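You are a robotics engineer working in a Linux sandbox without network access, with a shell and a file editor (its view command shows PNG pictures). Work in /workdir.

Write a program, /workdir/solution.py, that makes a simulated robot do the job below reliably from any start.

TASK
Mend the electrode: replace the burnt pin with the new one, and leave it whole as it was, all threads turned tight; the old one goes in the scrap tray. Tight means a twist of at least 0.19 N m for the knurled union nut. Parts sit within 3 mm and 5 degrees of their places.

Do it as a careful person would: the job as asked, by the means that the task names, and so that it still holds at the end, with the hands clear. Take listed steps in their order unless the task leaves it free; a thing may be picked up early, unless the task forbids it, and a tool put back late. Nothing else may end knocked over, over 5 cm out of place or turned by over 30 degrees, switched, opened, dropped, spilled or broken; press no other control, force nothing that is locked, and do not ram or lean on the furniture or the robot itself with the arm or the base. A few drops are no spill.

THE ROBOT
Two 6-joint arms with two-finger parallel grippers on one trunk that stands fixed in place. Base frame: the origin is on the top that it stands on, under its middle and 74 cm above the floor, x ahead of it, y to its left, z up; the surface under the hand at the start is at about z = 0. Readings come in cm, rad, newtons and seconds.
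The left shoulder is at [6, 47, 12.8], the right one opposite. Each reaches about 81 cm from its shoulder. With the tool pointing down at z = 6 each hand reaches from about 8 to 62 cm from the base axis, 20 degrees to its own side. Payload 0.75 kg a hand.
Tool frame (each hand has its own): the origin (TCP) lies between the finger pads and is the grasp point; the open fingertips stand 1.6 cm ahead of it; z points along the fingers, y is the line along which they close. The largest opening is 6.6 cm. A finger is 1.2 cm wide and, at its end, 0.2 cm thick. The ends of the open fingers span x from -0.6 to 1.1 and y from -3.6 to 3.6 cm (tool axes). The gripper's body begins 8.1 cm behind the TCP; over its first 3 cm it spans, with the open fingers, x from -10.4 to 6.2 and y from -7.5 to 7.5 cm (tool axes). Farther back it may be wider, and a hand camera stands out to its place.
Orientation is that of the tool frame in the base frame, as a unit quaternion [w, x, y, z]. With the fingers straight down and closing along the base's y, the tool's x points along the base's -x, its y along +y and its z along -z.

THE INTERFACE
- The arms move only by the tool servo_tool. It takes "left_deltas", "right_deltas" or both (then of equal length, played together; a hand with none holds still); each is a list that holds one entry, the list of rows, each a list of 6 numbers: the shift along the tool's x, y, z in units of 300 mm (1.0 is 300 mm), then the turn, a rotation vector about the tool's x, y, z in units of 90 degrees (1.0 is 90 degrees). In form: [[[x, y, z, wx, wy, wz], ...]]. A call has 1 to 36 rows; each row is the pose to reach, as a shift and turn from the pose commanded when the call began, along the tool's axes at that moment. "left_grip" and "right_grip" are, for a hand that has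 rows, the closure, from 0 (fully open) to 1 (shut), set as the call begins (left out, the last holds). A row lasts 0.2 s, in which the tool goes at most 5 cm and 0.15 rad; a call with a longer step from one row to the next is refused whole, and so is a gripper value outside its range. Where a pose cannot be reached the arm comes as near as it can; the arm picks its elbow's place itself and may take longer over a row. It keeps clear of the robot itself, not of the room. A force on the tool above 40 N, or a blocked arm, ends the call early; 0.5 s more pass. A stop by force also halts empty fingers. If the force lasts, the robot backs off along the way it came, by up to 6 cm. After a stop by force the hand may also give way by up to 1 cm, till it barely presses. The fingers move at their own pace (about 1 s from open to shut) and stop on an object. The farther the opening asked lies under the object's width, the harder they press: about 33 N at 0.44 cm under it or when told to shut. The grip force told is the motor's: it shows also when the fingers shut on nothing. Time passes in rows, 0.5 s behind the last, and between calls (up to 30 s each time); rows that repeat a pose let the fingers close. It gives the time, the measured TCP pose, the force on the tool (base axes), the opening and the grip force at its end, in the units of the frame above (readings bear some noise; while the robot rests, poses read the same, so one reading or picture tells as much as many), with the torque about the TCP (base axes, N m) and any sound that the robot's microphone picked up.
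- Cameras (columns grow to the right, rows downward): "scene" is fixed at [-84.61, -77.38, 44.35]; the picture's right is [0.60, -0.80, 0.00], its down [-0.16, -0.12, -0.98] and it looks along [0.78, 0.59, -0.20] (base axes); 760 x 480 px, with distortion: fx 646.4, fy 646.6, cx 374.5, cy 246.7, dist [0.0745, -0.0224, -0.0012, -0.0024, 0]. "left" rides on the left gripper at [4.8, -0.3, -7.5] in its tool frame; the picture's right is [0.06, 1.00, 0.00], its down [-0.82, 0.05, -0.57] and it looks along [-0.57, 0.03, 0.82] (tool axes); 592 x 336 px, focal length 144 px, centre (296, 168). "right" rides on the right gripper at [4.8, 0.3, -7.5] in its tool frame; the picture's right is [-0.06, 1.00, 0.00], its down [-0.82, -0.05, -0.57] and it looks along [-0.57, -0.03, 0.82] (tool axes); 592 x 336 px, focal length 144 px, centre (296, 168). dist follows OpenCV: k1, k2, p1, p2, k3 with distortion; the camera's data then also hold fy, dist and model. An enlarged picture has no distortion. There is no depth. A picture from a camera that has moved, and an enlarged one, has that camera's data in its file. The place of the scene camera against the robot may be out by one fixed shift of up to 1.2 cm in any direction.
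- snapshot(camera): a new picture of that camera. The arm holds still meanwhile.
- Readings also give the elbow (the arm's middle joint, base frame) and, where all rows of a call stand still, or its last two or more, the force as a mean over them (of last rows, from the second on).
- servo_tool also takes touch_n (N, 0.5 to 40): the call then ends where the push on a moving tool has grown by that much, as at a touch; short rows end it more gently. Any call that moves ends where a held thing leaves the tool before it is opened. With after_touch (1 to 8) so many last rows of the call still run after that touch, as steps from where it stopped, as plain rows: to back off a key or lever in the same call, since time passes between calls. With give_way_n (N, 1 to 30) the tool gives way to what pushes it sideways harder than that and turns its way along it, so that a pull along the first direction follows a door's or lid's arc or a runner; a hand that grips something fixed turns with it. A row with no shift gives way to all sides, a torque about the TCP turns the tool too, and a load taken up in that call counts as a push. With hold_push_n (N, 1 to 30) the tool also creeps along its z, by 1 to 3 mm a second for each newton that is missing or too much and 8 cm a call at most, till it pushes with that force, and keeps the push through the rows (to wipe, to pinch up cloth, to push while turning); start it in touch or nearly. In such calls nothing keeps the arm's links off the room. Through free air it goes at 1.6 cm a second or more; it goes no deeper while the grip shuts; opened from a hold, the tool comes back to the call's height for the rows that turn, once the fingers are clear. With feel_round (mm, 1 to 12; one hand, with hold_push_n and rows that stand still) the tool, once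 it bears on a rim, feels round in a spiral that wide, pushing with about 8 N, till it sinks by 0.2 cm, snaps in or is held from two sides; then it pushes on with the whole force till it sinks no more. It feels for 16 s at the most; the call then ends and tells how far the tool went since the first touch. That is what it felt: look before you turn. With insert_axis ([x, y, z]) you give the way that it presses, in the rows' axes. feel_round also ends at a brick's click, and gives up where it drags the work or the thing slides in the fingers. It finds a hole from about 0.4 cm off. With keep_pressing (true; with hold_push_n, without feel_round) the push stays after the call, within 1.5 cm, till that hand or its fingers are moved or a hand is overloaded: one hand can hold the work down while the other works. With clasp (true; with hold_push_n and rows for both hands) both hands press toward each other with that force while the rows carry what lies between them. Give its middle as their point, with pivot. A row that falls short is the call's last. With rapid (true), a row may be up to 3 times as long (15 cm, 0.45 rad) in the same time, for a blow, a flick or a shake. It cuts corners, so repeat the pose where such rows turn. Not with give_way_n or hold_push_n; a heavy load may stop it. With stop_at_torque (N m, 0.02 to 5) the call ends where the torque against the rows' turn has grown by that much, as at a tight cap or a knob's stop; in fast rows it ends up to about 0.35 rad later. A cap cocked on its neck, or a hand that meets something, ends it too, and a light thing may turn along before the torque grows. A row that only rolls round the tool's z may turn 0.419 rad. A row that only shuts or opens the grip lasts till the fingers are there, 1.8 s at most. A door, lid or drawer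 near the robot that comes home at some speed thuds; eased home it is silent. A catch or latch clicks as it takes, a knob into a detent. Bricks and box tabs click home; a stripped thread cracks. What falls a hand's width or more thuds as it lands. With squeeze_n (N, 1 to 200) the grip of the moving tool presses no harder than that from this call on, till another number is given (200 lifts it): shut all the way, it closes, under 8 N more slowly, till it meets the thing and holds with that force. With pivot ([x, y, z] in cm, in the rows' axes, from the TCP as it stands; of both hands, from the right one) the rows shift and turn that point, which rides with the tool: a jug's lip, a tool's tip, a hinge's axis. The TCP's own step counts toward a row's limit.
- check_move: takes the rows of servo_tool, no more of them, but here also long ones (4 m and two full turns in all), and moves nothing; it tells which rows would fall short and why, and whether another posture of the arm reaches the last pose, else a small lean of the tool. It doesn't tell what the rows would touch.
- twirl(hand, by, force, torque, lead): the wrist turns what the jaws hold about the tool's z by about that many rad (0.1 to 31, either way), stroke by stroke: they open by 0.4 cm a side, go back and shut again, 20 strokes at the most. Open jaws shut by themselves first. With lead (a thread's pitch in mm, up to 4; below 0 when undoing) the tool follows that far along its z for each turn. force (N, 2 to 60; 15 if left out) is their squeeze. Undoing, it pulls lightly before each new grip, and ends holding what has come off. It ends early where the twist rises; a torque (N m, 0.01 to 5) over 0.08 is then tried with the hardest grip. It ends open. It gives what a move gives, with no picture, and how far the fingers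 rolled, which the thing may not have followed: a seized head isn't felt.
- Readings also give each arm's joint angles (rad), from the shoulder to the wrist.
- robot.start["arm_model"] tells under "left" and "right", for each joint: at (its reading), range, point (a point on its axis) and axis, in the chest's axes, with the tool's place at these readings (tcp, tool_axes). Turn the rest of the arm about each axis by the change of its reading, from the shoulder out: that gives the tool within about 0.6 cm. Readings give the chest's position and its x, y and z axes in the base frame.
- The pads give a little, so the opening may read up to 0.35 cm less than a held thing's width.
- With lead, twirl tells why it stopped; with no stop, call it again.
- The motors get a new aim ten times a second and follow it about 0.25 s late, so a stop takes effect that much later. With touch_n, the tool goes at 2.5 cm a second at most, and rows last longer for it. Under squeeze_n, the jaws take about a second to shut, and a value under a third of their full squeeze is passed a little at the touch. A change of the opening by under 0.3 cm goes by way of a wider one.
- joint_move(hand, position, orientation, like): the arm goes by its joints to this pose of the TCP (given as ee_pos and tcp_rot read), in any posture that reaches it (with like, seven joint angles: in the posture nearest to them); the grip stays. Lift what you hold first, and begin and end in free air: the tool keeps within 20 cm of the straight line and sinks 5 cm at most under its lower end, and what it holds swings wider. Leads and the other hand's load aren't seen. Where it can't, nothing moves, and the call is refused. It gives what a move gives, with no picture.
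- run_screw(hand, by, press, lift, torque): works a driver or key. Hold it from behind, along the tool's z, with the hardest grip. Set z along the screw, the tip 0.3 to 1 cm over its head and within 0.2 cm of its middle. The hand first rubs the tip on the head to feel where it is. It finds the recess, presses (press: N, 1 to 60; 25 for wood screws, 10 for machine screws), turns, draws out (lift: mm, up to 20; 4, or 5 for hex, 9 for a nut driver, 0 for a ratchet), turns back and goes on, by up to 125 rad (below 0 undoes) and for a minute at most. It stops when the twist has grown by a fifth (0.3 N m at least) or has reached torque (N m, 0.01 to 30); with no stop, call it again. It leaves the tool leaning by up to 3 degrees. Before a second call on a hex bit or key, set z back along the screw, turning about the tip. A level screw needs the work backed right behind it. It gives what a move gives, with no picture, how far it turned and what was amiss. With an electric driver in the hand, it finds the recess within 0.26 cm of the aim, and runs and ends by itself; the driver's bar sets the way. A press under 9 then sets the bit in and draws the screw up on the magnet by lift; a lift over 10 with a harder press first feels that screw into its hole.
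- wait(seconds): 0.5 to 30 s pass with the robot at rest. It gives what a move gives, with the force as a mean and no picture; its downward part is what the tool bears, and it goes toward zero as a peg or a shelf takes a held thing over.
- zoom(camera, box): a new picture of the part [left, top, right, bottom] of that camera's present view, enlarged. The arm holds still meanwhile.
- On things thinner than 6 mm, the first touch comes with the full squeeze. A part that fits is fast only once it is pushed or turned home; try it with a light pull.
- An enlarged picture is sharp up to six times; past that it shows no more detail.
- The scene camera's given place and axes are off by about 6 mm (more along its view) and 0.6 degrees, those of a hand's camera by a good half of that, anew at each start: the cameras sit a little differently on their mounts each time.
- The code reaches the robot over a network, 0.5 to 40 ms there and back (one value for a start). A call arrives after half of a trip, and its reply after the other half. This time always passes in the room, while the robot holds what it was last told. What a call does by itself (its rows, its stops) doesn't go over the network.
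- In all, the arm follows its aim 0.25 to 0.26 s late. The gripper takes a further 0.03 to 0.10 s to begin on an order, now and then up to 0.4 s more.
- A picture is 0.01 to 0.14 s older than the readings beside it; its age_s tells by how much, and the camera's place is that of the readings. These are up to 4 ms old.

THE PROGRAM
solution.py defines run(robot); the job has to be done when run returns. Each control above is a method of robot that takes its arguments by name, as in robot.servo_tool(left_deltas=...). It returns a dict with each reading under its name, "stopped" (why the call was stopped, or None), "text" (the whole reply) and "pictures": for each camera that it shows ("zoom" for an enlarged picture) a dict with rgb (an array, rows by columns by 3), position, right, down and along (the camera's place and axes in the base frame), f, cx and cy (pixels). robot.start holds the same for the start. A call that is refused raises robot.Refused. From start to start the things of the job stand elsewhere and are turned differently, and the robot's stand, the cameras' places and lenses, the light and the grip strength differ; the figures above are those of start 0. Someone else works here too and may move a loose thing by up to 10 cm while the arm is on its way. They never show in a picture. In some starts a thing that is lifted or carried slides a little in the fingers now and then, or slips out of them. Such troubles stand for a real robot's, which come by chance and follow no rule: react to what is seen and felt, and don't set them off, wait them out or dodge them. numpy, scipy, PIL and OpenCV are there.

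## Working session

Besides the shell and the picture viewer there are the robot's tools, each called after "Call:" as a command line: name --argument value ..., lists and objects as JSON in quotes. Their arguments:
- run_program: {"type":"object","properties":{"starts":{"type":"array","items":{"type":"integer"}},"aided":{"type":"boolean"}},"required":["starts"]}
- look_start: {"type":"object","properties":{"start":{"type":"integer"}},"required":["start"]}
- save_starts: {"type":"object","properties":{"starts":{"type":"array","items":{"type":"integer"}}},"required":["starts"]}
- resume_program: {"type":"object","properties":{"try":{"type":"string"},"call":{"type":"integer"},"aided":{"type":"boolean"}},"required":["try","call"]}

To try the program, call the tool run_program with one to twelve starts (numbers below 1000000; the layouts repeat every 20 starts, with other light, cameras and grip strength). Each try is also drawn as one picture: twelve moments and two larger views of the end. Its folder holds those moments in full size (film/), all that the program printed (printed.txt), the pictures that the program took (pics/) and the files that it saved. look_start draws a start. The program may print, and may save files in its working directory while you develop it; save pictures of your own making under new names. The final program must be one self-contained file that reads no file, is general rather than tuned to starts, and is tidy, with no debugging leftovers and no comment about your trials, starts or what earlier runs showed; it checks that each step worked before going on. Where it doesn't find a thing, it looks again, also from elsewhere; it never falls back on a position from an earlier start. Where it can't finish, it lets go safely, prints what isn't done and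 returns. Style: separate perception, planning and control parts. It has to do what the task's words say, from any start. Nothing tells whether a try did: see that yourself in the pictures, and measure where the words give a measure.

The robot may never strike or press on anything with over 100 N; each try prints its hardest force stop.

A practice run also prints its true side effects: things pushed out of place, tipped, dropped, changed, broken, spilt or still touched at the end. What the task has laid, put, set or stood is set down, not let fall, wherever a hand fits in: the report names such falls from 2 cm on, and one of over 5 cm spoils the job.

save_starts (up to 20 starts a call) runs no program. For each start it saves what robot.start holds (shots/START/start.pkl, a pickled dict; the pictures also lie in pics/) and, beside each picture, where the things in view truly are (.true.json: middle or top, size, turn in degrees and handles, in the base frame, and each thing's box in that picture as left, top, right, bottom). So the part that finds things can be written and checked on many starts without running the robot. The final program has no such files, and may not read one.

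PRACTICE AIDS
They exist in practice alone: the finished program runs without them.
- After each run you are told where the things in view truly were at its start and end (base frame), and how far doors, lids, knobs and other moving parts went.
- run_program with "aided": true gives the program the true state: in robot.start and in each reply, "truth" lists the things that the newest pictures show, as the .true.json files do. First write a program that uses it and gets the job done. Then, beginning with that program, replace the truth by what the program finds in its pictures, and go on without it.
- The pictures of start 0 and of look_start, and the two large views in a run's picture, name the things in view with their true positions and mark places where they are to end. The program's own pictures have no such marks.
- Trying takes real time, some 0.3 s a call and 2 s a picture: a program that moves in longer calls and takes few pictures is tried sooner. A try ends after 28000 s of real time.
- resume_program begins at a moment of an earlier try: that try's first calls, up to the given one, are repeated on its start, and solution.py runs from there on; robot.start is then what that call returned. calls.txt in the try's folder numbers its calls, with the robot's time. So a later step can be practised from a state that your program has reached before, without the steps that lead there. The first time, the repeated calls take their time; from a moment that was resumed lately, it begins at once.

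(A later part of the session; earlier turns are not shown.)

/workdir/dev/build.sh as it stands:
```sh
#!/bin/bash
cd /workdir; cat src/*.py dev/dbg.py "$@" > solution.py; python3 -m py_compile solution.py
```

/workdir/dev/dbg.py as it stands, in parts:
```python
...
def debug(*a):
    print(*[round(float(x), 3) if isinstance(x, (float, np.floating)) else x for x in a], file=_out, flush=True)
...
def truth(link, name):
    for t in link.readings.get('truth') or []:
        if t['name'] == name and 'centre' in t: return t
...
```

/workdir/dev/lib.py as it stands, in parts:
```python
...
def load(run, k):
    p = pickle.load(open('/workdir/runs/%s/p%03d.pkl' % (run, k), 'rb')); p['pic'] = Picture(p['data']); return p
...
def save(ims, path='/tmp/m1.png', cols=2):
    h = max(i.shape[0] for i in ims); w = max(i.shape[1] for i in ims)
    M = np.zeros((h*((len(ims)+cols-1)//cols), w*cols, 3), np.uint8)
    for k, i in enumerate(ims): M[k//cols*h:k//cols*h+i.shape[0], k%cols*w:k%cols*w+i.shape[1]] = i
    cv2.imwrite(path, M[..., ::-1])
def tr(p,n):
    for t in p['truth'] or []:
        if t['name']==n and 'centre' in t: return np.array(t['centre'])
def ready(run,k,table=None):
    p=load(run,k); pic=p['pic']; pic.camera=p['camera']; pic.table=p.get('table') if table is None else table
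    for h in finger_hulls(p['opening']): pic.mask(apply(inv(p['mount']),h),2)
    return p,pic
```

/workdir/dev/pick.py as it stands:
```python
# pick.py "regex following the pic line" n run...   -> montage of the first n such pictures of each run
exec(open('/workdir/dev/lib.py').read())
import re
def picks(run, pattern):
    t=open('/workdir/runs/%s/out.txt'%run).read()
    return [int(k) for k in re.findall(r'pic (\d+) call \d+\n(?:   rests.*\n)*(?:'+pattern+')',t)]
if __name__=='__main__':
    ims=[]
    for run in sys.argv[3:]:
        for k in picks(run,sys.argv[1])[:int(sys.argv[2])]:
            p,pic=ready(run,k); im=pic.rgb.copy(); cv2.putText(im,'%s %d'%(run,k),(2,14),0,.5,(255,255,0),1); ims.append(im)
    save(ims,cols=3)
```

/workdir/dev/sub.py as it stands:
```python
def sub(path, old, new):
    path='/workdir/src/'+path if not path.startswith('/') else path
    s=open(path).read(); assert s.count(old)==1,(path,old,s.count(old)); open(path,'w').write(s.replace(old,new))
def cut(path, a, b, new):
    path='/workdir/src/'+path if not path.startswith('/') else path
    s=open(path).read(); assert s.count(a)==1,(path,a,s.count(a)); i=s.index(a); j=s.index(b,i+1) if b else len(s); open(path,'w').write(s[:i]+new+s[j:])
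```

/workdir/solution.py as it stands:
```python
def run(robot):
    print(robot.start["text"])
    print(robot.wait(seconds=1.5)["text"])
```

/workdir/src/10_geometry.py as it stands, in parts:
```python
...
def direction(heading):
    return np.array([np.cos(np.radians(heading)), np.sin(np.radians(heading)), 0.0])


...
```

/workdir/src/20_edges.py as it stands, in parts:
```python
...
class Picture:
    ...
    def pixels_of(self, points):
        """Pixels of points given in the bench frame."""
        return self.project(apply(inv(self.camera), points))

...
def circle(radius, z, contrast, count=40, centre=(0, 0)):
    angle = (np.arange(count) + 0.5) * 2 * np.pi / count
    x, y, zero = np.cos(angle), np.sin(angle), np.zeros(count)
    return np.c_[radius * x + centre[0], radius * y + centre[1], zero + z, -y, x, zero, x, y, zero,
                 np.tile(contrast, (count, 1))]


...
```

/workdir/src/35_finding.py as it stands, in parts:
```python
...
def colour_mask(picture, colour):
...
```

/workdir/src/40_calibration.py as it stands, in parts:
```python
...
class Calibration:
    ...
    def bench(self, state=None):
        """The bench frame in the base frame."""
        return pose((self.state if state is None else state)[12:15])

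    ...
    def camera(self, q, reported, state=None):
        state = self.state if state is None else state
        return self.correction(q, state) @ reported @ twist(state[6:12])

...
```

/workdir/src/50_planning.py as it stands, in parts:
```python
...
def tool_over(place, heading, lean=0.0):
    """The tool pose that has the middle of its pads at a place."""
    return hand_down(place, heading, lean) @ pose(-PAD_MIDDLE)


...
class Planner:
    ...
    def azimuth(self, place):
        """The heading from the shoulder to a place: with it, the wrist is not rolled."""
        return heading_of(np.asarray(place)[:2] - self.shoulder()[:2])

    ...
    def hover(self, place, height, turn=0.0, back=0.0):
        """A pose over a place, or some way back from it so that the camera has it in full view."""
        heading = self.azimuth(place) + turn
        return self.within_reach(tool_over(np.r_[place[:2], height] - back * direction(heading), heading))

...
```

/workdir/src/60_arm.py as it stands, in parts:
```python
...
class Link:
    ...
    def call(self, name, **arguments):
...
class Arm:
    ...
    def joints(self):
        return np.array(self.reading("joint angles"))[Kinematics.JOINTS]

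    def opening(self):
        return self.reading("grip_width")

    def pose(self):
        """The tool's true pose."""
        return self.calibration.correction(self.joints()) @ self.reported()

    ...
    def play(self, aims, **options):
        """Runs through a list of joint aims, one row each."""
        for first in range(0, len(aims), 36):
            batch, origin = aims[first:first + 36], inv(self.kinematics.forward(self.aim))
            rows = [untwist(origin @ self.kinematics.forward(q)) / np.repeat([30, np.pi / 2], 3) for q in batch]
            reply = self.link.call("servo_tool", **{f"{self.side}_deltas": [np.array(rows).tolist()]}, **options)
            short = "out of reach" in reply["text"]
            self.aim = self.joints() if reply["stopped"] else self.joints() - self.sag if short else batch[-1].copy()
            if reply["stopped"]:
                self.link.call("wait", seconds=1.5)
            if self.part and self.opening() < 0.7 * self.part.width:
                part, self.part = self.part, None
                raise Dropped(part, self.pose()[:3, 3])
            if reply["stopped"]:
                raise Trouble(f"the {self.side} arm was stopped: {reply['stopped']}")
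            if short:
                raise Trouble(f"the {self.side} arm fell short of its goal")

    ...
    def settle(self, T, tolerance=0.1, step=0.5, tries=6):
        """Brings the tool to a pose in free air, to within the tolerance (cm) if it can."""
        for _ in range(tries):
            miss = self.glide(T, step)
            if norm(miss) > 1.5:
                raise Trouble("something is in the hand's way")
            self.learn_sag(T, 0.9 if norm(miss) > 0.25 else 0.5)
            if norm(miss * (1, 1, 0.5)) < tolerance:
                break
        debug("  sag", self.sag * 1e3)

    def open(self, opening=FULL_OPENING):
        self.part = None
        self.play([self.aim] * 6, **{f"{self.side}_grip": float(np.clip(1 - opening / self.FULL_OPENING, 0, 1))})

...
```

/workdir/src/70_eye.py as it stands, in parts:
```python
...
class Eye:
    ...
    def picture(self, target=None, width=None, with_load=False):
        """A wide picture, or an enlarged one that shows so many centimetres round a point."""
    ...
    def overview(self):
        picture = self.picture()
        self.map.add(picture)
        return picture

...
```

```bash
cd /workdir
python3 - <<'E'
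import pickle
p=pickle.load(open('/workdir/runs/020_start82/p042.pkl','rb'))
for t in p['truth']: print(t)
E
cat > dev/y1.py <<'E'
def run(robot):
    job = Job(robot); arm, eye, plan = job.arm, job.eye, job.plan
    rng = np.random.default_rng(int(abs(robot.start['right_joint angles'][1]) * 1e6) + int(robot.start['pictures']['scene']['rgb'].sum()))
    for s in (job.park_idle_arm, job.find_welder, job.calibrate): s()
    names = {NUT: 'knurled union nut', HEAD: 'electrode head', BURNT_PIN: 'burnt pin', NEW_PIN: 'new pin'}
    for part in (NUT, HEAD, BURNT_PIN, NEW_PIN):
        try:
            job.get(part)
            r = rng.choice([2.5, 4, 6, 9, 11]); place = r * direction(rng.uniform(-150, 60))
            job.go(tool_over(place + 16.5 * UP, plan.azimuth(place) + rng.uniform(-60, 60), rng.uniform(0, 35)))
            debug('DROP', part.name, place)
            arm.open()
        except Trouble as t:
            debug('TROUBLE', t); arm.open(); place = arm.pose()[:3, 3]
        job.link.call('wait', seconds=2)
        try:
            job.go(plan.hover(place, 24)); eye.overview()
            t = truth(job.link, names[part]); debug('SAMPLE wide', part.name, t and (t['centre'], t['tilt']))
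            if t:
                c = np.array(t['centre']) - arm.calibration.bench()[:3, 3]
                job.go(plan.hover(c, 17, back=1)); eye.picture(np.r_[c[:2], part.height / 2], 12); debug('SAMPLE near', part.name, c, t['tilt'])
                job.go(plan.hover(c, 17, 60, back=1)); eye.picture(np.r_[c[:2], part.height / 2], 12); debug('SAMPLE near', part.name, c, t['tilt'])
                if norm(c[:2]) < 2 and c[2] > 6: break
        except Trouble as t:
            debug('TROUBLE', t)
E
cat > /tmp/e.py <<'E'
exec(open('/workdir/dev/sub.py').read())
cut('60_arm.py','''            short = "out of reach" in reply["text"]''','''            if self.part and self.opening()''','''            short = "out of reach" in reply["text"]
            if reply["stopped"]:
                self.link.call("wait", seconds=1.5)
            self.aim = self.joints() - self.sag if short or reply["stopped"] else batch[-1].copy()
''')
sub('60_arm.py','''            if norm(miss) > 1.5:''','''            if norm(miss) > 2.2:''')
E
python3 /tmp/e.py; dev/build.sh dev/y1.py
```

```text
{'name': 'new pin', 'centre': [13.0, -10.0, 8.4], 'size': [1.6, 1.6, 5.7], 'yaw': 178.0, 'tilt': 0, 'foot_top_z': [5.5, 11.2]}
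{'name': 'electrode head', 'centre': [2.9, -23.1, 1.3], 'size': [3.0, 2.9, 2.7], 'yaw': -60.0, 'tilt': 100, 'foot_top_z': [-0.3, 3.0]}
{'name': 'knurled union nut', 'centre': [3.9, -13.6, 1.0], 'size': [4.2, 4.2, 1.9], 'yaw': 76.0, 'tilt': 0, 'foot_top_z': [0.0, 1.9]}
{'name': 'burnt pin', 'centre': [14.0, 10.4, 1.1], 'size': [1.6, 1.6, 5.7], 'yaw': 24.0, 'tilt': 95, 'foot_top_z': [-0.1, 2.2]}
{'name': 'scrap tray', 'top': [13.5, 12.5, 0.4], 'size': [12.4, 9.4], 'yaw': -87.0}
{'name': 'pin stand', 'centre': [12.5, -26.5, 1.0], 'size': [6.4, 5.0, 2.0], 'yaw': -90.0, 'tilt': 0, 'foot_top_z': [0.0, 2.0]}
{'name': 'leaflet', 'centre': [40.8, -8.4, 13.3], 'size': [42.0, 19.3, 26.5], 'yaw': -91.0, 'tilt': 0, 'foot_top_z': [0.0, 26.5]}
{'name': 'scrap tray', 'centre': [13.5, 12.5, 1.5], 'size': [13.0, 10.0, 3.0], 'yaw': -87.0, 'tilt': 0, 'foot_top_z': [0.0, 3.0]}
```

Call:
run_program --starts '[101,102,103,104,106,107,108,110,112,113,117,119]' --aided true

```text
start 101: the program ran to its end; ended at 366 s after 158 calls; force stops 0; side effects: nutw nut on the floor; nutw burnt was dropped, not set down; picture: runs/023_start101/film.png
truly, at the start (base frame, cm): new pin middle [22.1, -18.8, 2.9], turned 74.0 degrees; electrode head middle [13.0, -5.0, 8.4], turned -90.0 degrees; knurled union nut middle [13.0, -5.0, 7.7], turned -90.0 degrees; burnt pin middle [13.0, -5.0, 8.4], turned -90.0 degrees; scrap tray top [13.5, 17.5, 0.4], turned -87.0 degrees; leaflet middle [45.1, 1.0, 13.3], turned -92.0 degrees; scrap tray middle [13.5, 17.5, 1.5], turned -87.0 degrees; pin stand middle [12.5, -21.5, 1.0], turned -90.0 degrees
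truly, at the end (base frame, cm): new pin middle [13.6, -16.2, 0.7], turned -115.0 degrees; electrode head middle [22.7, 2.1, 1.3], turned -143.0 degrees; burnt pin middle [10.2, -17.7, 0.7], turned -71.0 degrees; scrap tray top [13.5, 17.5, 0.4], turned -87.0 degrees; pin stand middle [12.5, -21.5, 1.0], turned -90.0 degrees; leaflet middle [45.1, 1.0, 13.3], turned -92.0 degrees; scrap tray middle [13.5, 17.5, 1.5], turned -87.0 degrees

start 102: the program ran to its end; ended at 335 s after 149 calls; force stops 0; side effects: nutw burnt was dropped, not set down; picture: runs/023_start102/film.png
truly, at the start (base frame, cm): new pin middle [22.8, -8.3, 2.9], turned 165.0 degrees; electrode head middle [13.0, -10.0, 8.4], turned -90.0 degrees; knurled union nut middle [13.0, -10.0, 7.7], turned -90.0 degrees; burnt pin middle [13.0, -10.0, 8.4], turned -90.0 degrees; scrap tray top [13.5, 12.5, 0.4], turned -87.0 degrees; leaflet middle [40.8, -8.4, 13.3], turned -91.0 degrees; pin stand middle [12.5, -26.5, 1.0], turned -90.0 degrees
truly, at the end (base frame, cm): new pin middle [9.2, -19.4, 0.7], turned 77.0 degrees; knurled union nut middle [19.4, -22.3, 1.0], turned 157.0 degrees; burnt pin middle [11.2, -22.4, 1.0], turned -125.0 degrees; scrap tray top [13.5, 12.5, 0.4], turned -87.0 degrees; pin stand middle [12.5, -26.5, 1.0], turned -90.0 degrees; leaflet middle [40.9, -8.4, 13.3], turned -91.0 degrees; scrap tray middle [13.5, 12.5, 1.5], turned -87.0 degrees

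start 103: the program ran to its end; ended at 355 s after 157 calls; force stops 0; side effects: nutw nut on the floor; nutw burnt was dropped, not set down; picture: runs/023_start103/film.png
truly, at the start (base frame, cm): new pin middle [8.2, -33.5, 2.9], turned -41.0 degrees; electrode head middle [8.0, -10.0, 8.4], turned -90.0 degrees; knurled union nut middle [8.0, -10.0, 7.7], turned -90.0 degrees; burnt pin middle [8.0, -10.0, 8.4], turned -90.0 degrees; scrap tray top [8.5, 12.5, 0.4], turned -87.0 degrees; pin stand middle [7.5, -26.5, 1.0], turned -90.0 degrees
truly, at the end (base frame, cm): new pin middle [20.2, -5.9, 0.7], turned -10.0 degrees; electrode head middle [1.5, -21.7, 1.3], turned 144.0 degrees; burnt pin middle [8.1, 4.4, 0.7], turned 60.0 degrees; scrap tray top [8.5, 12.5, 0.4], turned -87.0 degrees; leaflet middle [42.8, 0.2, 13.3], turned -91.0 degrees; scrap tray middle [8.5, 12.5, 1.5], turned -87.0 degrees; pin stand middle [7.5, -26.5, 1.0], turned -90.0 degrees

start 104: the program ran to its end; ended at 211 s after 86 calls; force stops 0; side effects: none; picture: runs/023_start104/film.png
truly, at the start (base frame, cm): new pin middle [3.9, -26.7, 2.9], turned -141.0 degrees; electrode head middle [13.0, -10.0, 8.4], turned -90.0 degrees; knurled union nut middle [13.0, -10.0, 7.7], turned -90.0 degrees; burnt pin middle [13.0, -10.0, 8.4], turned -90.0 degrees; scrap tray top [13.5, 12.5, 0.4], turned -87.0 degrees; pin stand middle [12.5, -26.5, 1.0], turned -90.0 degrees
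truly, at the end (base frame, cm): new pin middle [3.9, -26.7, 2.9], turned -141.0 degrees; electrode head middle [13.0, -10.0, 8.4], turned -90.0 degrees; knurled union nut middle [12.9, -10.1, 9.1], turned -70.0 degrees; burnt pin middle [13.0, -10.0, 8.4], turned -91.0 degrees; scrap tray top [13.5, 12.5, 0.4], turned -87.0 degrees; pin stand middle [12.5, -26.5, 1.0], turned -90.0 degrees; scrap tray middle [13.5, 12.5, 1.5], turned -87.0 degrees; leaflet middle [44.4, -7.1, 13.3], turned -69.0 degrees

start 106: the program ran to its end; ended at 331 s after 151 calls; force stops 0; side effects: nutw burnt was dropped, not set down; picture: runs/023_start106/film.png
truly, at the start (base frame, cm): new pin middle [21.6, -22.5, 2.9], turned -117.0 degrees; electrode head middle [13.0, -10.0, 8.4], turned -90.0 degrees; knurled union nut middle [13.0, -10.0, 7.7], turned -90.0 degrees; burnt pin middle [13.0, -10.0, 8.4], turned -90.0 degrees; scrap tray top [13.5, 12.5, 0.4], turned -87.0 degrees; pin stand middle [12.5, -26.5, 1.0], turned -90.0 degrees; leaflet middle [40.9, -10.7, 13.3], turned -84.0 degrees
truly, at the end (base frame, cm): new pin middle [17.7, -12.3, 1.3], turned -7.0 degrees; electrode head middle [19.2, -13.8, 1.3], turned 49.0 degrees; knurled union nut middle [20.9, -6.8, 1.0], turned 16.0 degrees; burnt pin middle [18.4, -6.2, 0.7], turned 2.0 degrees; scrap tray top [13.5, 12.5, 0.4], turned -87.0 degrees; pin stand middle [12.5, -26.5, 1.0], turned -90.0 degrees; leaflet middle [40.9, -10.7, 13.3], turned -84.0 degrees; scrap tray middle [13.5, 12.5, 1.5], turned -87.0 degrees

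start 107: the program ran to its end; ended at 358 s after 159 calls; force stops 0; side effects: nutw burnt was dropped, not set down; picture: runs/023_start107/film.png
truly, at the start (base frame, cm): new pin middle [17.3, -19.6, 2.9], turned 48.0 degrees; electrode head middle [13.0, 0.0, 8.4], turned -90.0 degrees; knurled union nut middle [13.0, 0.0, 7.7], turned -90.0 degrees; burnt pin middle [13.0, 0.0, 8.4], turned -90.0 degrees; leaflet middle [37.9, -1.8, 13.3], turned -71.0 degrees; pin stand middle [12.5, -16.5, 1.0], turned -90.0 degrees; scrap tray middle [13.5, 22.5, 1.5], turned -87.0 degrees
truly, at the end (base frame, cm): new pin middle [2.2, -6.7, 0.7], turned 23.0 degrees; electrode head middle [21.3, 14.4, 1.3], turned 97.0 degrees; knurled union nut middle [6.4, -4.2, 2.1], turned -98.0 degrees; burnt pin middle [24.2, -2.5, 0.7], turned -47.0 degrees; pin stand middle [12.5, -16.5, 1.0], turned -90.0 degrees; leaflet middle [38.5, -1.7, 13.3], turned -72.0 degrees; scrap tray middle [13.5, 22.5, 1.5], turned -87.0 degrees

start 108: the program ran to its end; ended at 355 s after 152 calls; force stops 0; side effects: nutw burnt was dropped, not set down; picture: runs/023_start108/film.png
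truly, at the start (base frame, cm): new pin middle [11.5, -4.1, 2.9], turned 36.0 degrees; electrode head middle [23.0, -10.0, 8.4], turned -90.0 degrees; knurled union nut middle [23.0, -10.0, 7.7], turned -90.0 degrees; burnt pin middle [23.0, -10.0, 8.4], turned -90.0 degrees; scrap tray top [23.5, 12.5, 0.4], turned -87.0 degrees; scrap tray middle [23.5, 12.5, 1.5], turned -87.0 degrees; leaflet middle [48.9, -14.7, 13.3], turned -105.0 degrees; pin stand middle [22.5, -26.5, 1.0], turned -90.0 degrees
truly, at the end (base frame, cm):

start 110: the program ran to its end; ended at 326 s after 144 calls; force stops 0; side effects: nutw nut on the floor; nutw burnt was dropped, not set down; picture: runs/023_start110/film.png
truly, at the start (base frame, cm): new pin middle [24.4, -2.3, 2.9], turned -67.0 degrees; electrode head middle [18.0, -10.0, 8.4], turned -90.0 degrees; knurled union nut middle [18.0, -10.0, 7.7], turned -90.0 degrees; burnt pin middle [18.0, -10.0, 8.4], turned -90.0 degrees; scrap tray top [18.5, 12.5, 0.4], turned -87.0 degrees; leaflet middle [44.2, -3.2, 13.3], turned -105.0 degrees; scrap tray middle [18.5, 12.5, 1.5], turned -87.0 degrees; pin stand middle [17.5, -26.5, 1.0], turned -90.0 degrees
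truly, at the end (base frame, cm): new pin middle [28.5, -18.2, 0.7], turned -59.0 degrees; electrode head middle [30.0, -8.6, 1.5], turned -160.0 degrees; knurled union nut middle [59.5, 56.3, -73.0], turned -124.0 degrees; burnt pin middle [22.6, -24.4, 0.7], turned -115.0 degrees; scrap tray top [18.5, 12.5, 0.4], turned -87.0 degrees; pin stand middle [17.5, -26.5, 1.0], turned -90.0 degrees; leaflet middle [44.5, -3.2, 13.3], turned -104.0 degrees; scrap tray middle [18.5, 12.5, 1.5], turned -87.0 degrees

start 112: the program ran to its end; ended at 375 s after 165 calls; force stops 0; side effects: nutw burnt was dropped, not set down; picture: runs/023_start112/film.png
truly, at the start (base frame, cm): new pin middle [8.0, -26.1, 2.9], turned 164.0 degrees; electrode head middle [23.0, 0.0, 8.4], turned -90.0 degrees; knurled union nut middle [23.0, 0.0, 7.7], turned -90.0 degrees; burnt pin middle [23.0, 0.0, 8.4], turned -90.0 degrees; scrap tray top [23.5, 22.5, 0.4], turned -87.0 degrees; leaflet middle [47.7, -12.4, 13.3], turned -82.0 degrees; pin stand middle [22.5, -16.5, 1.0], turned -90.0 degrees; scrap tray middle [23.5, 22.5, 1.5], turned -87.0 degrees
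truly, at the end (base frame, cm): new pin middle [30.5, 4.8, 0.7], turned 178.0 degrees; electrode head middle [36.3, -36.9, 1.3], turned 176.0 degrees; knurled union nut middle [42.9, 25.8, 1.0], turned 36.0 degrees; burnt pin middle [27.7, -13.3, 0.7], turned -150.0 degrees; scrap tray top [23.5, 22.5, 0.4], turned -87.0 degrees; leaflet middle [47.7, -12.4, 13.3], turned -82.0 degrees; scrap tray middle [23.5, 22.5, 1.5], turned -87.0 degrees; pin stand middle [22.4, -16.5, 1.0], turned -90.0 degrees

start 113: the program ran to its end; ended at 361 s after 160 calls; force stops 0; side effects: nutw burnt was dropped, not set down; picture: runs/023_start113/film.png
truly, at the start (base frame, cm): new pin middle [0.5, -21.2, 2.9], turned 60.0 degrees; electrode head middle [13.0, -10.0, 8.4], turned -90.0 degrees; knurled union nut middle [13.0, -10.0, 7.7], turned -90.0 degrees; burnt pin middle [13.0, -10.0, 8.4], turned -90.0 degrees; scrap tray top [13.5, 12.5, 0.4], turned -87.0 degrees; leaflet middle [44.1, -16.2, 13.3], turned -80.0 degrees; pin stand middle [12.5, -26.5, 1.0], turned -90.0 degrees
truly, at the end (base frame, cm): new pin middle [24.3, -2.4, 0.7], turned 31.0 degrees; electrode head middle [3.9, -16.6, 1.3], turned 143.0 degrees; knurled union nut middle [32.2, -6.5, 1.0], turned 132.0 degrees; burnt pin middle [19.8, -1.9, 0.7], turned 29.0 degrees; scrap tray top [13.5, 12.5, 0.4], turned -87.0 degrees; scrap tray middle [13.5, 12.5, 1.5], turned -87.0 degrees; leaflet middle [45.5, -16.4, 13.3], turned -83.0 degrees; pin stand middle [12.5, -26.5, 1.0], turned -90.0 degrees

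start 117: the program ran to its end; ended at 388 s after 170 calls; force stops 0; side effects: nutw burnt was dropped, not set down; picture: runs/023_start117/film.png
truly, at the start (base frame, cm): new pin middle [21.6, -35.2, 2.9], turned -66.0 degrees; electrode head middle [23.0, -10.0, 8.4], turned -90.0 degrees; knurled union nut middle [23.0, -10.0, 7.7], turned -90.0 degrees; burnt pin middle [23.0, -10.0, 8.4], turned -90.0 degrees; scrap tray top [23.5, 12.5, 0.4], turned -87.0 degrees; leaflet middle [48.4, -11.4, 13.3], turned -69.0 degrees; pin stand middle [22.5, -26.5, 1.0], turned -90.0 degrees
truly, at the end (base frame, cm): new pin middle [36.8, -10.7, 0.7], turned -168.0 degrees; electrode head middle [38.2, -15.3, 1.3], turned 47.0 degrees; knurled union nut middle [30.5, -17.9, 1.0], turned 18.0 degrees; burnt pin middle [43.5, -28.7, 0.7], turned -139.0 degrees; scrap tray top [23.5, 12.5, 0.4], turned -87.0 degrees; leaflet middle [48.8, -11.3, 13.3], turned -70.0 degrees; pin stand middle [22.5, -26.5, 1.0], turned -90.0 degrees; scrap tray middle [23.5, 12.5, 1.5], turned -87.0 degrees

start 119: the program ran to its end; ended at 360 s after 159 calls; force stops 0; side effects: nutw burnt was dropped, not set down; picture: runs/023_start119/film.png
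truly, at the start (base frame, cm): new pin middle [12.6, -20.3, 2.9], turned -71.0 degrees; electrode head middle [28.0, -5.0, 8.4], turned -90.0 degrees; knurled union nut middle [28.0, -5.0, 7.7], turned -90.0 degrees; burnt pin middle [28.0, -5.0, 8.4], turned -90.0 degrees; scrap tray top [28.5, 17.5, 0.4], turned -87.0 degrees; scrap tray middle [28.5, 17.5, 1.5], turned -87.0 degrees; pin stand middle [27.5, -21.5, 1.0], turned -90.0 degrees; leaflet middle [52.3, -14.3, 13.3], turned -85.0 degrees
truly, at the end (base frame, cm): new pin middle [40.0, 0.0, 0.7], turned -151.0 degrees; electrode head middle [34.9, -6.2, 1.4], turned -33.0 degrees; knurled union nut middle [39.0, 4.6, 1.0], turned -12.0 degrees; burnt pin middle [28.6, -14.4, 0.7], turned 52.0 degrees; scrap tray top [28.5, 17.5, 0.4], turned -87.0 degrees; leaflet middle [52.6, -14.3, 13.3], turned -86.0 degrees; scrap tray middle [28.5, 17.5, 1.5], turned -87.0 degrees; pin stand middle [27.5, -21.5, 1.0], turned -90.0 degrees
```

```bash
cd /workdir; grep -h "SAMPLE near" runs/023_start*/out.txt | uniq | awk '{print}' | sort | head -60; python3 dev/pick.py 'SAMPLE near burnt' 1 $(cd runs; ls -d 023_*)
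```

```text
SAMPLE near burnt pin [  4.55 -14.36   0.76] 95
SAMPLE near burnt pin [  5.25 -14.34   0.94] 95
SAMPLE near burnt pin [ -2.81 -10.51   0.86] 95
SAMPLE near burnt pin [ -3.14 -11.6    1.1 ] 86
SAMPLE near burnt pin [ 0.8  -9.54  0.64] 95
SAMPLE near burnt pin [ 20.42 -19.05   0.8 ] 95
SAMPLE near burnt pin [-0.52 14.34  0.82] 95
SAMPLE near burnt pin [12.09 -3.27  0.95] 95
SAMPLE near burnt pin [5.97 3.44 1.01] 95
SAMPLE near burnt pin [6.24 7.87 0.82] 95
SAMPLE near electrode head [ -7.12 -11.76   1.42] 100
SAMPLE near electrode head [ 13.85 -37.94   1.54] 100
SAMPLE near electrode head [ 6.2  -0.94  1.44] 36
SAMPLE near electrode head [ 6.77 -4.16  1.61] 100
SAMPLE near electrode head [ 9.19 13.63  1.55] 100
SAMPLE near electrode head [-9.36 -6.23  1.42] 100
SAMPLE near electrode head [11.95  1.44  1.56] 36
SAMPLE near electrode head [15.06 -5.2   1.5 ] 180
SAMPLE near electrode head [15.07  9.33  1.34] 100
SAMPLE near electrode head [15.12 -5.65  1.4 ] 100
SAMPLE near electrode head [8.09 6.99 1.46] 100
SAMPLE near new pin [ -1.01 -11.31   0.86] 95
SAMPLE near new pin [ 5.27 -2.66  1.61] 79
SAMPLE near new pin [-5.34 -8.8   0.8 ] 95
SAMPLE near new pin [-9.91 -7.47  0.95] 95
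SAMPLE near new pin [10.45 -8.16  0.76] 95
SAMPLE near new pin [11.04  7.97  0.82] 95
SAMPLE near new pin [11.58  4.04  0.82] 95
SAMPLE near new pin [12.2   4.86  0.64] 95
SAMPLE near new pin [13.72 -1.05  0.8 ] 95
SAMPLE near new pin [8.05 3.76 0.94] 95
SAMPLE near union nut [  4.86 -11.7    1.1 ] 180
SAMPLE near union nut [ 7.42 -8.25  1.1 ] 180
SAMPLE near union nut [-0.39 -0.54  9.25] 10
SAMPLE near union nut [-10.03 -20.57   1.04] 180
SAMPLE near union nut [-5.71 -4.97  2.35] 90
SAMPLE near union nut [11.2   9.46  0.94] 0
SAMPLE near union nut [18.94  3.87  1.12] 180
SAMPLE near union nut [8.37 2.74 1.31] 180
```

View /tmp/m1.png

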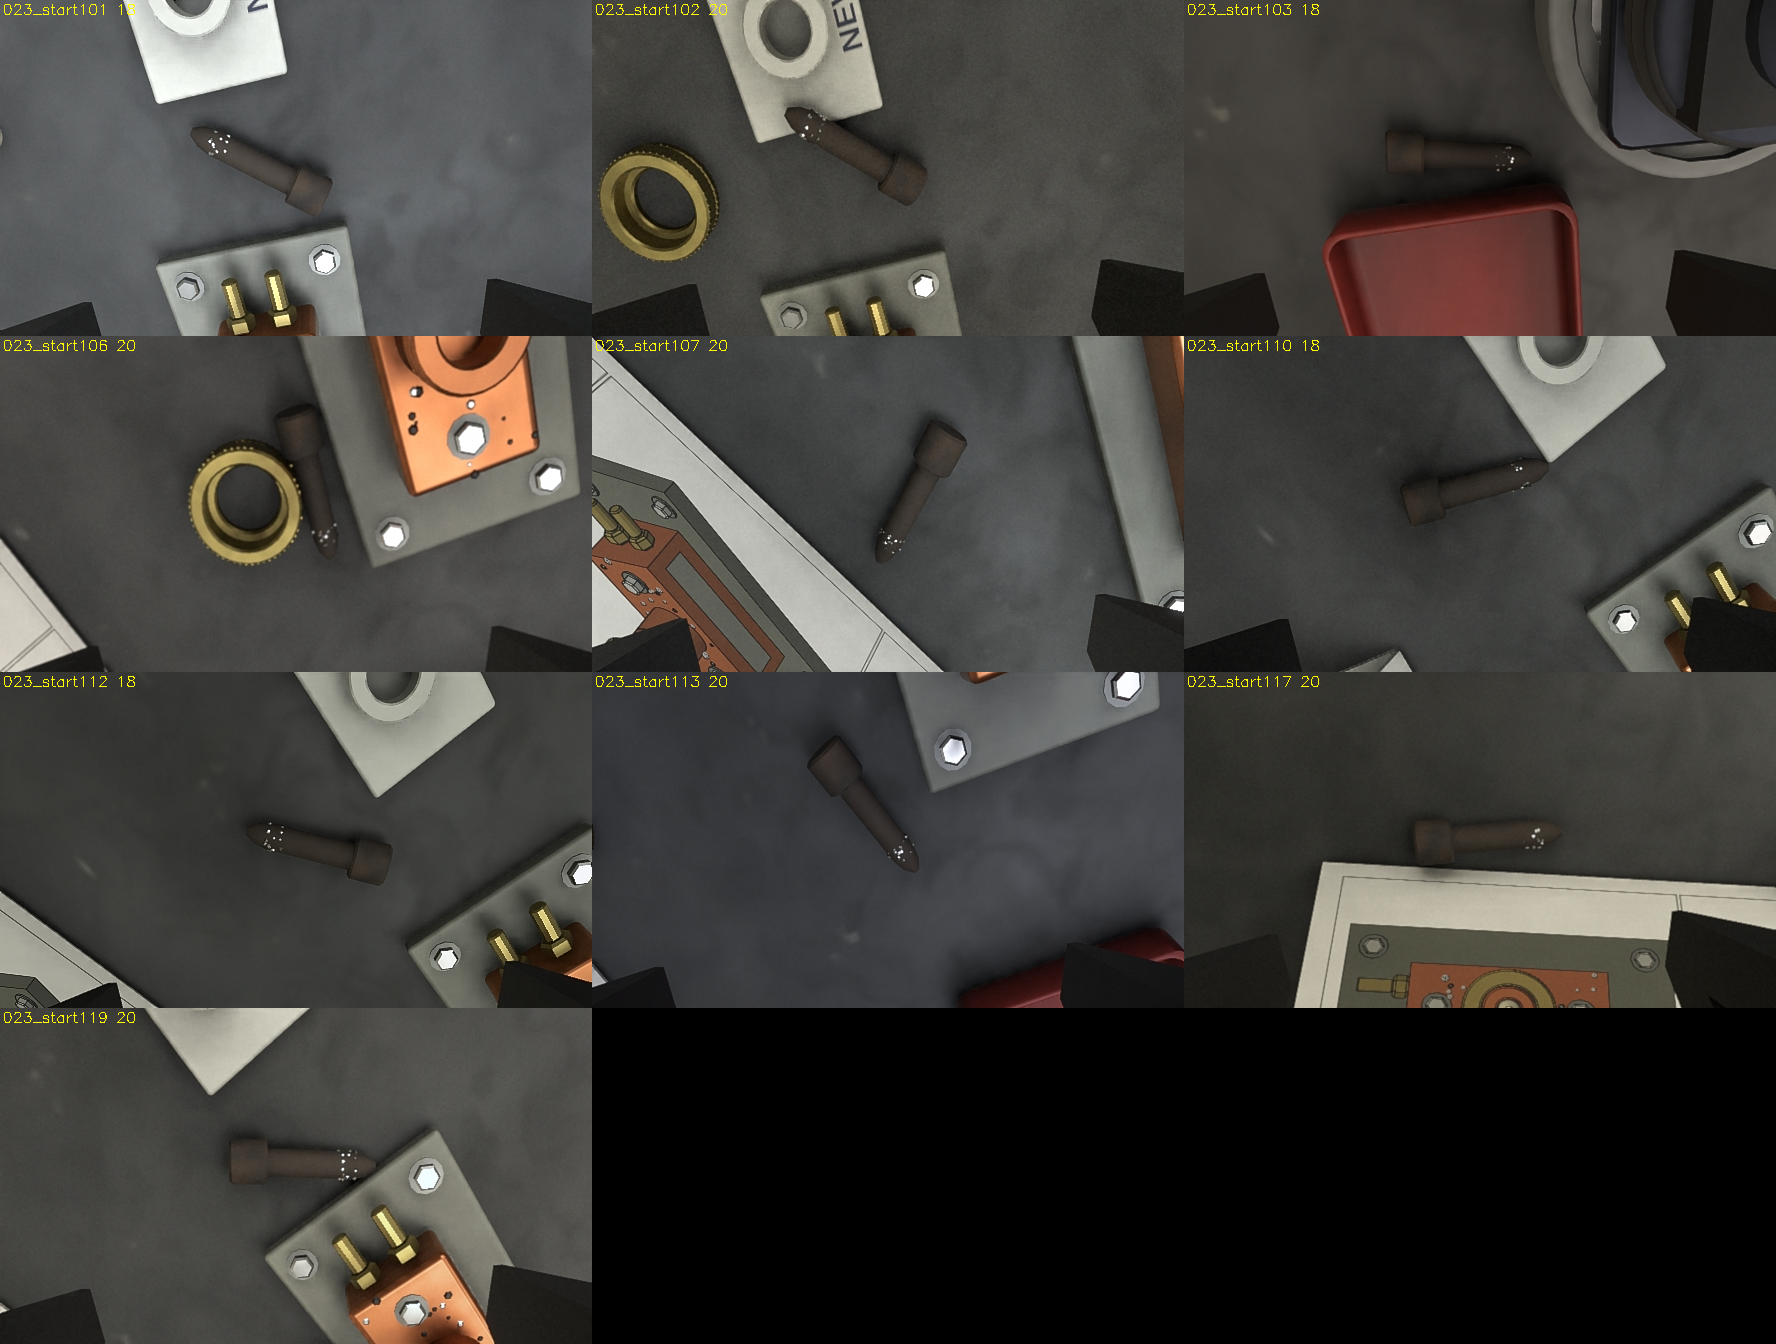

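```bash
cd /workdir && cat > /tmp/a.py <<'E'
exec(open('/workdir/dev/pick.py').read().split("if __name__")[0])
ims=[]
for name in ('union','electrode','new'):
  for d in sorted(glob.glob('/workdir/runs/023_start*')):
    run=d.split('/')[-1]
    for k in picks(run,'SAMPLE near '+name)[:1]:
        p,pic=ready(run,k); im=pic.rgb[:,128:464].copy(); im=cv2.resize(im,None,fx=.8,fy=.8,interpolation=cv2.INTER_AREA); cv2.putText(im,'%s %d'%(run[9:],k),(2,14),0,.5,(255,255,0),1); ims.append(im)
save(ims,cols=6)
E
python3 /tmp/a.py
```

```text
(no output)
```

View /tmp/m1.png

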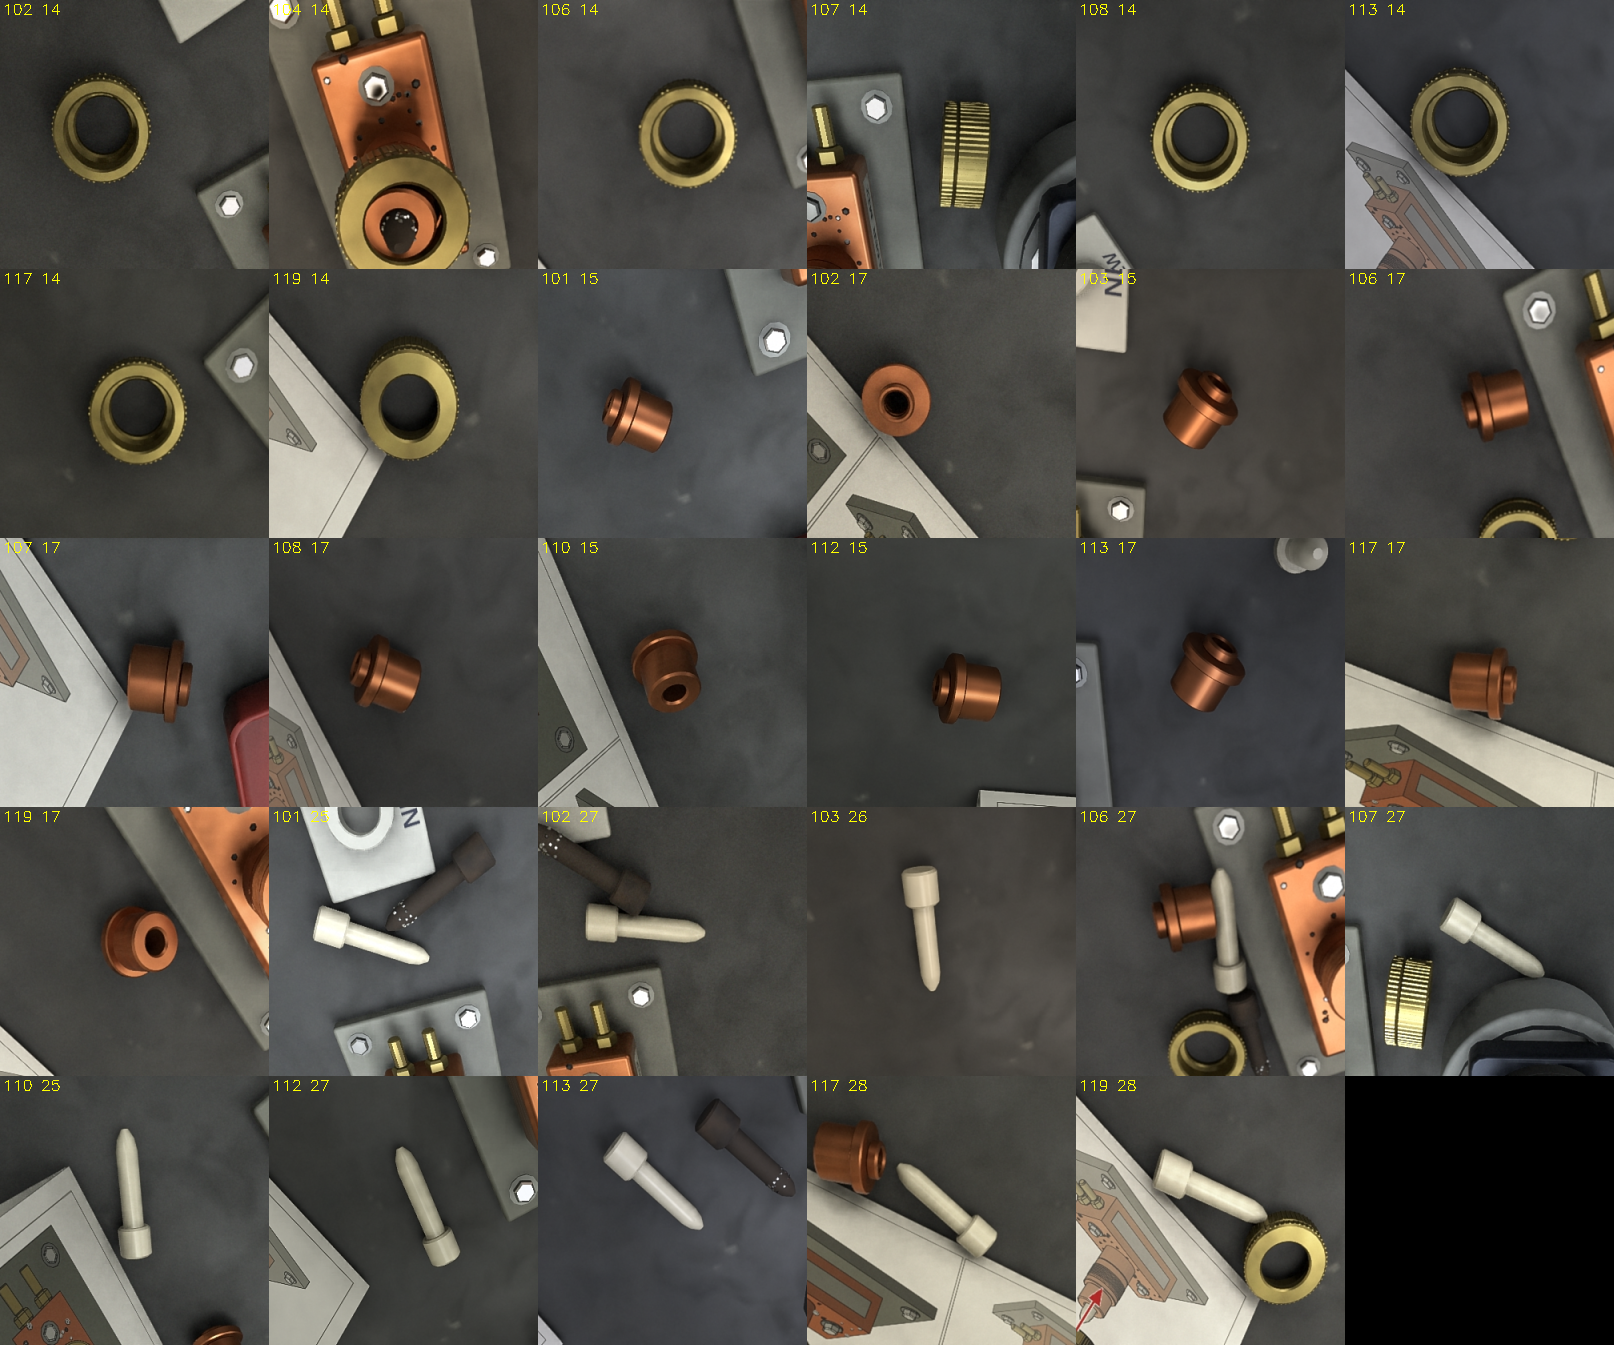

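```bash
cd /workdir && cat > /tmp/a.py <<'E'
exec(open('/workdir/dev/pick.py').read().split("if __name__")[0])
ims=[]
for d in sorted(glob.glob('/workdir/runs/023_start*')):
    run=d.split('/')[-1]
    for k in picks(run,'SAMPLE (?:near|wide) burnt')[:2]:
        p,pic=ready(run,k); c=tr(p,'burnt pin')
        if c is None: continue
        c=c-p['bench'][:3,3]
        t=pic.tones-pic.table
        wide=pic.f<150
        ts=cv2.GaussianBlur(t,(0,0),0.7 if wide else 2)
        u=pic.pixels_of(c); x,y=np.round(u).astype(int); r=int(1.2*pic.f/norm(c-pic.camera[:3,3]))
        w=ts[max(y-r,0):y+r+1,max(x-r,0):x+r+1].reshape(-1,3); top=w[np.argsort(-w[:,1])[:len(w)//5]]
        tb=ts[(colour_mask(pic,'table')>0)]
        print(run,k,wide,'pin',np.median(top,0),'table med',np.median(tb,0),'std',tb.std(0))
        im=np.uint8(np.clip(np.dstack([ts[...,1]*600+60,ts[...,0]*-120+60,ts[...,2]*600+60]),0,255))
        cv2.circle(im,(int(x),int(y)),3*r+3,(255,255,255),1)
        if wide: ims.append(im)
save(ims[:9],cols=3)
E
python3 /tmp/a.py
```

```text
023_start101 17 True pin [-0.246  0.167  0.068] table med [-0.079 -0.006  0.003] std [0.173 0.012 0.02 ]
023_start101 18 False pin [-0.371  0.188  0.072] table med [-0.114 -0.005 -0.004] std [0.131 0.007 0.013]
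023_start102 19 True pin [-0.354  0.162  0.051] table med [-0.178 -0.005 -0.001] std [0.173 0.018 0.022]
023_start102 20 False pin [-0.458  0.195  0.069] table med [-0.231 -0.004 -0.009] std [0.166 0.011 0.015]
023_start103 17 True pin [-0.948  0.256  0.03 ] table med [-0.095 -0.003  0.   ] std [0.175 0.012 0.02 ]
023_start103 18 False pin [-0.614  0.177  0.061] table med [-0.197 -0.004 -0.011] std [0.15 0.01 0.01]
023_start106 19 True pin [-0.317  0.211  0.271] table med [-0.109 -0.006 -0.   ] std [0.181 0.015 0.02 ]
023_start106 20 False pin [-0.118  0.235  0.424] table med [-0.263 -0.004 -0.002] std [0.177 0.01  0.018]
023_start107 19 True pin [-0.349  0.115  0.051] table med [-0.09  -0.004  0.   ] std [0.216 0.016 0.02 ]
023_start107 20 False pin [-0.67   0.19   0.077] table med [-0.241 -0.003 -0.003] std [0.204 0.011 0.016]
023_start110 17 True pin [-0.253  0.184  0.058] table med [-0.138 -0.01   0.001] std [0.155 0.014 0.014]
023_start110 18 False pin [-0.526  0.186  0.071] table med [-0.27  -0.007 -0.001] std [0.168 0.009 0.013]
023_start112 17 True pin [-0.264  0.166  0.065] table med [-0.048 -0.001  0.003] std [0.139 0.011 0.017]
023_start112 18 False pin [-0.5    0.191  0.073] table med [-0.287  0.001  0.001] std [0.156 0.007 0.014]
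023_start113 19 True pin [-0.156  0.164  0.054] table med [-0.065 -0.001  0.001] std [0.153 0.01  0.018]
023_start113 20 False pin [-0.467  0.191  0.073] table med [-0.279 -0.003 -0.002] std [0.176 0.007 0.015]
023_start117 19 True pin [-0.128  0.184  0.062] table med [-0.035 -0.003  0.004] std [0.127 0.013 0.017]
023_start117 20 False pin [-0.379  0.185  0.065] table med [-0.329  0.    -0.001] std [0.166 0.01  0.011]
023_start119 19 True pin [-0.414  0.177  0.053] table med [-0.226 -0.001  0.002] std [0.217 0.014 0.02 ]
023_start119 20 False pin [-0.354  0.19   0.069] table med [-0.238 -0.004 -0.003] std [0.177 0.009 0.016]
```

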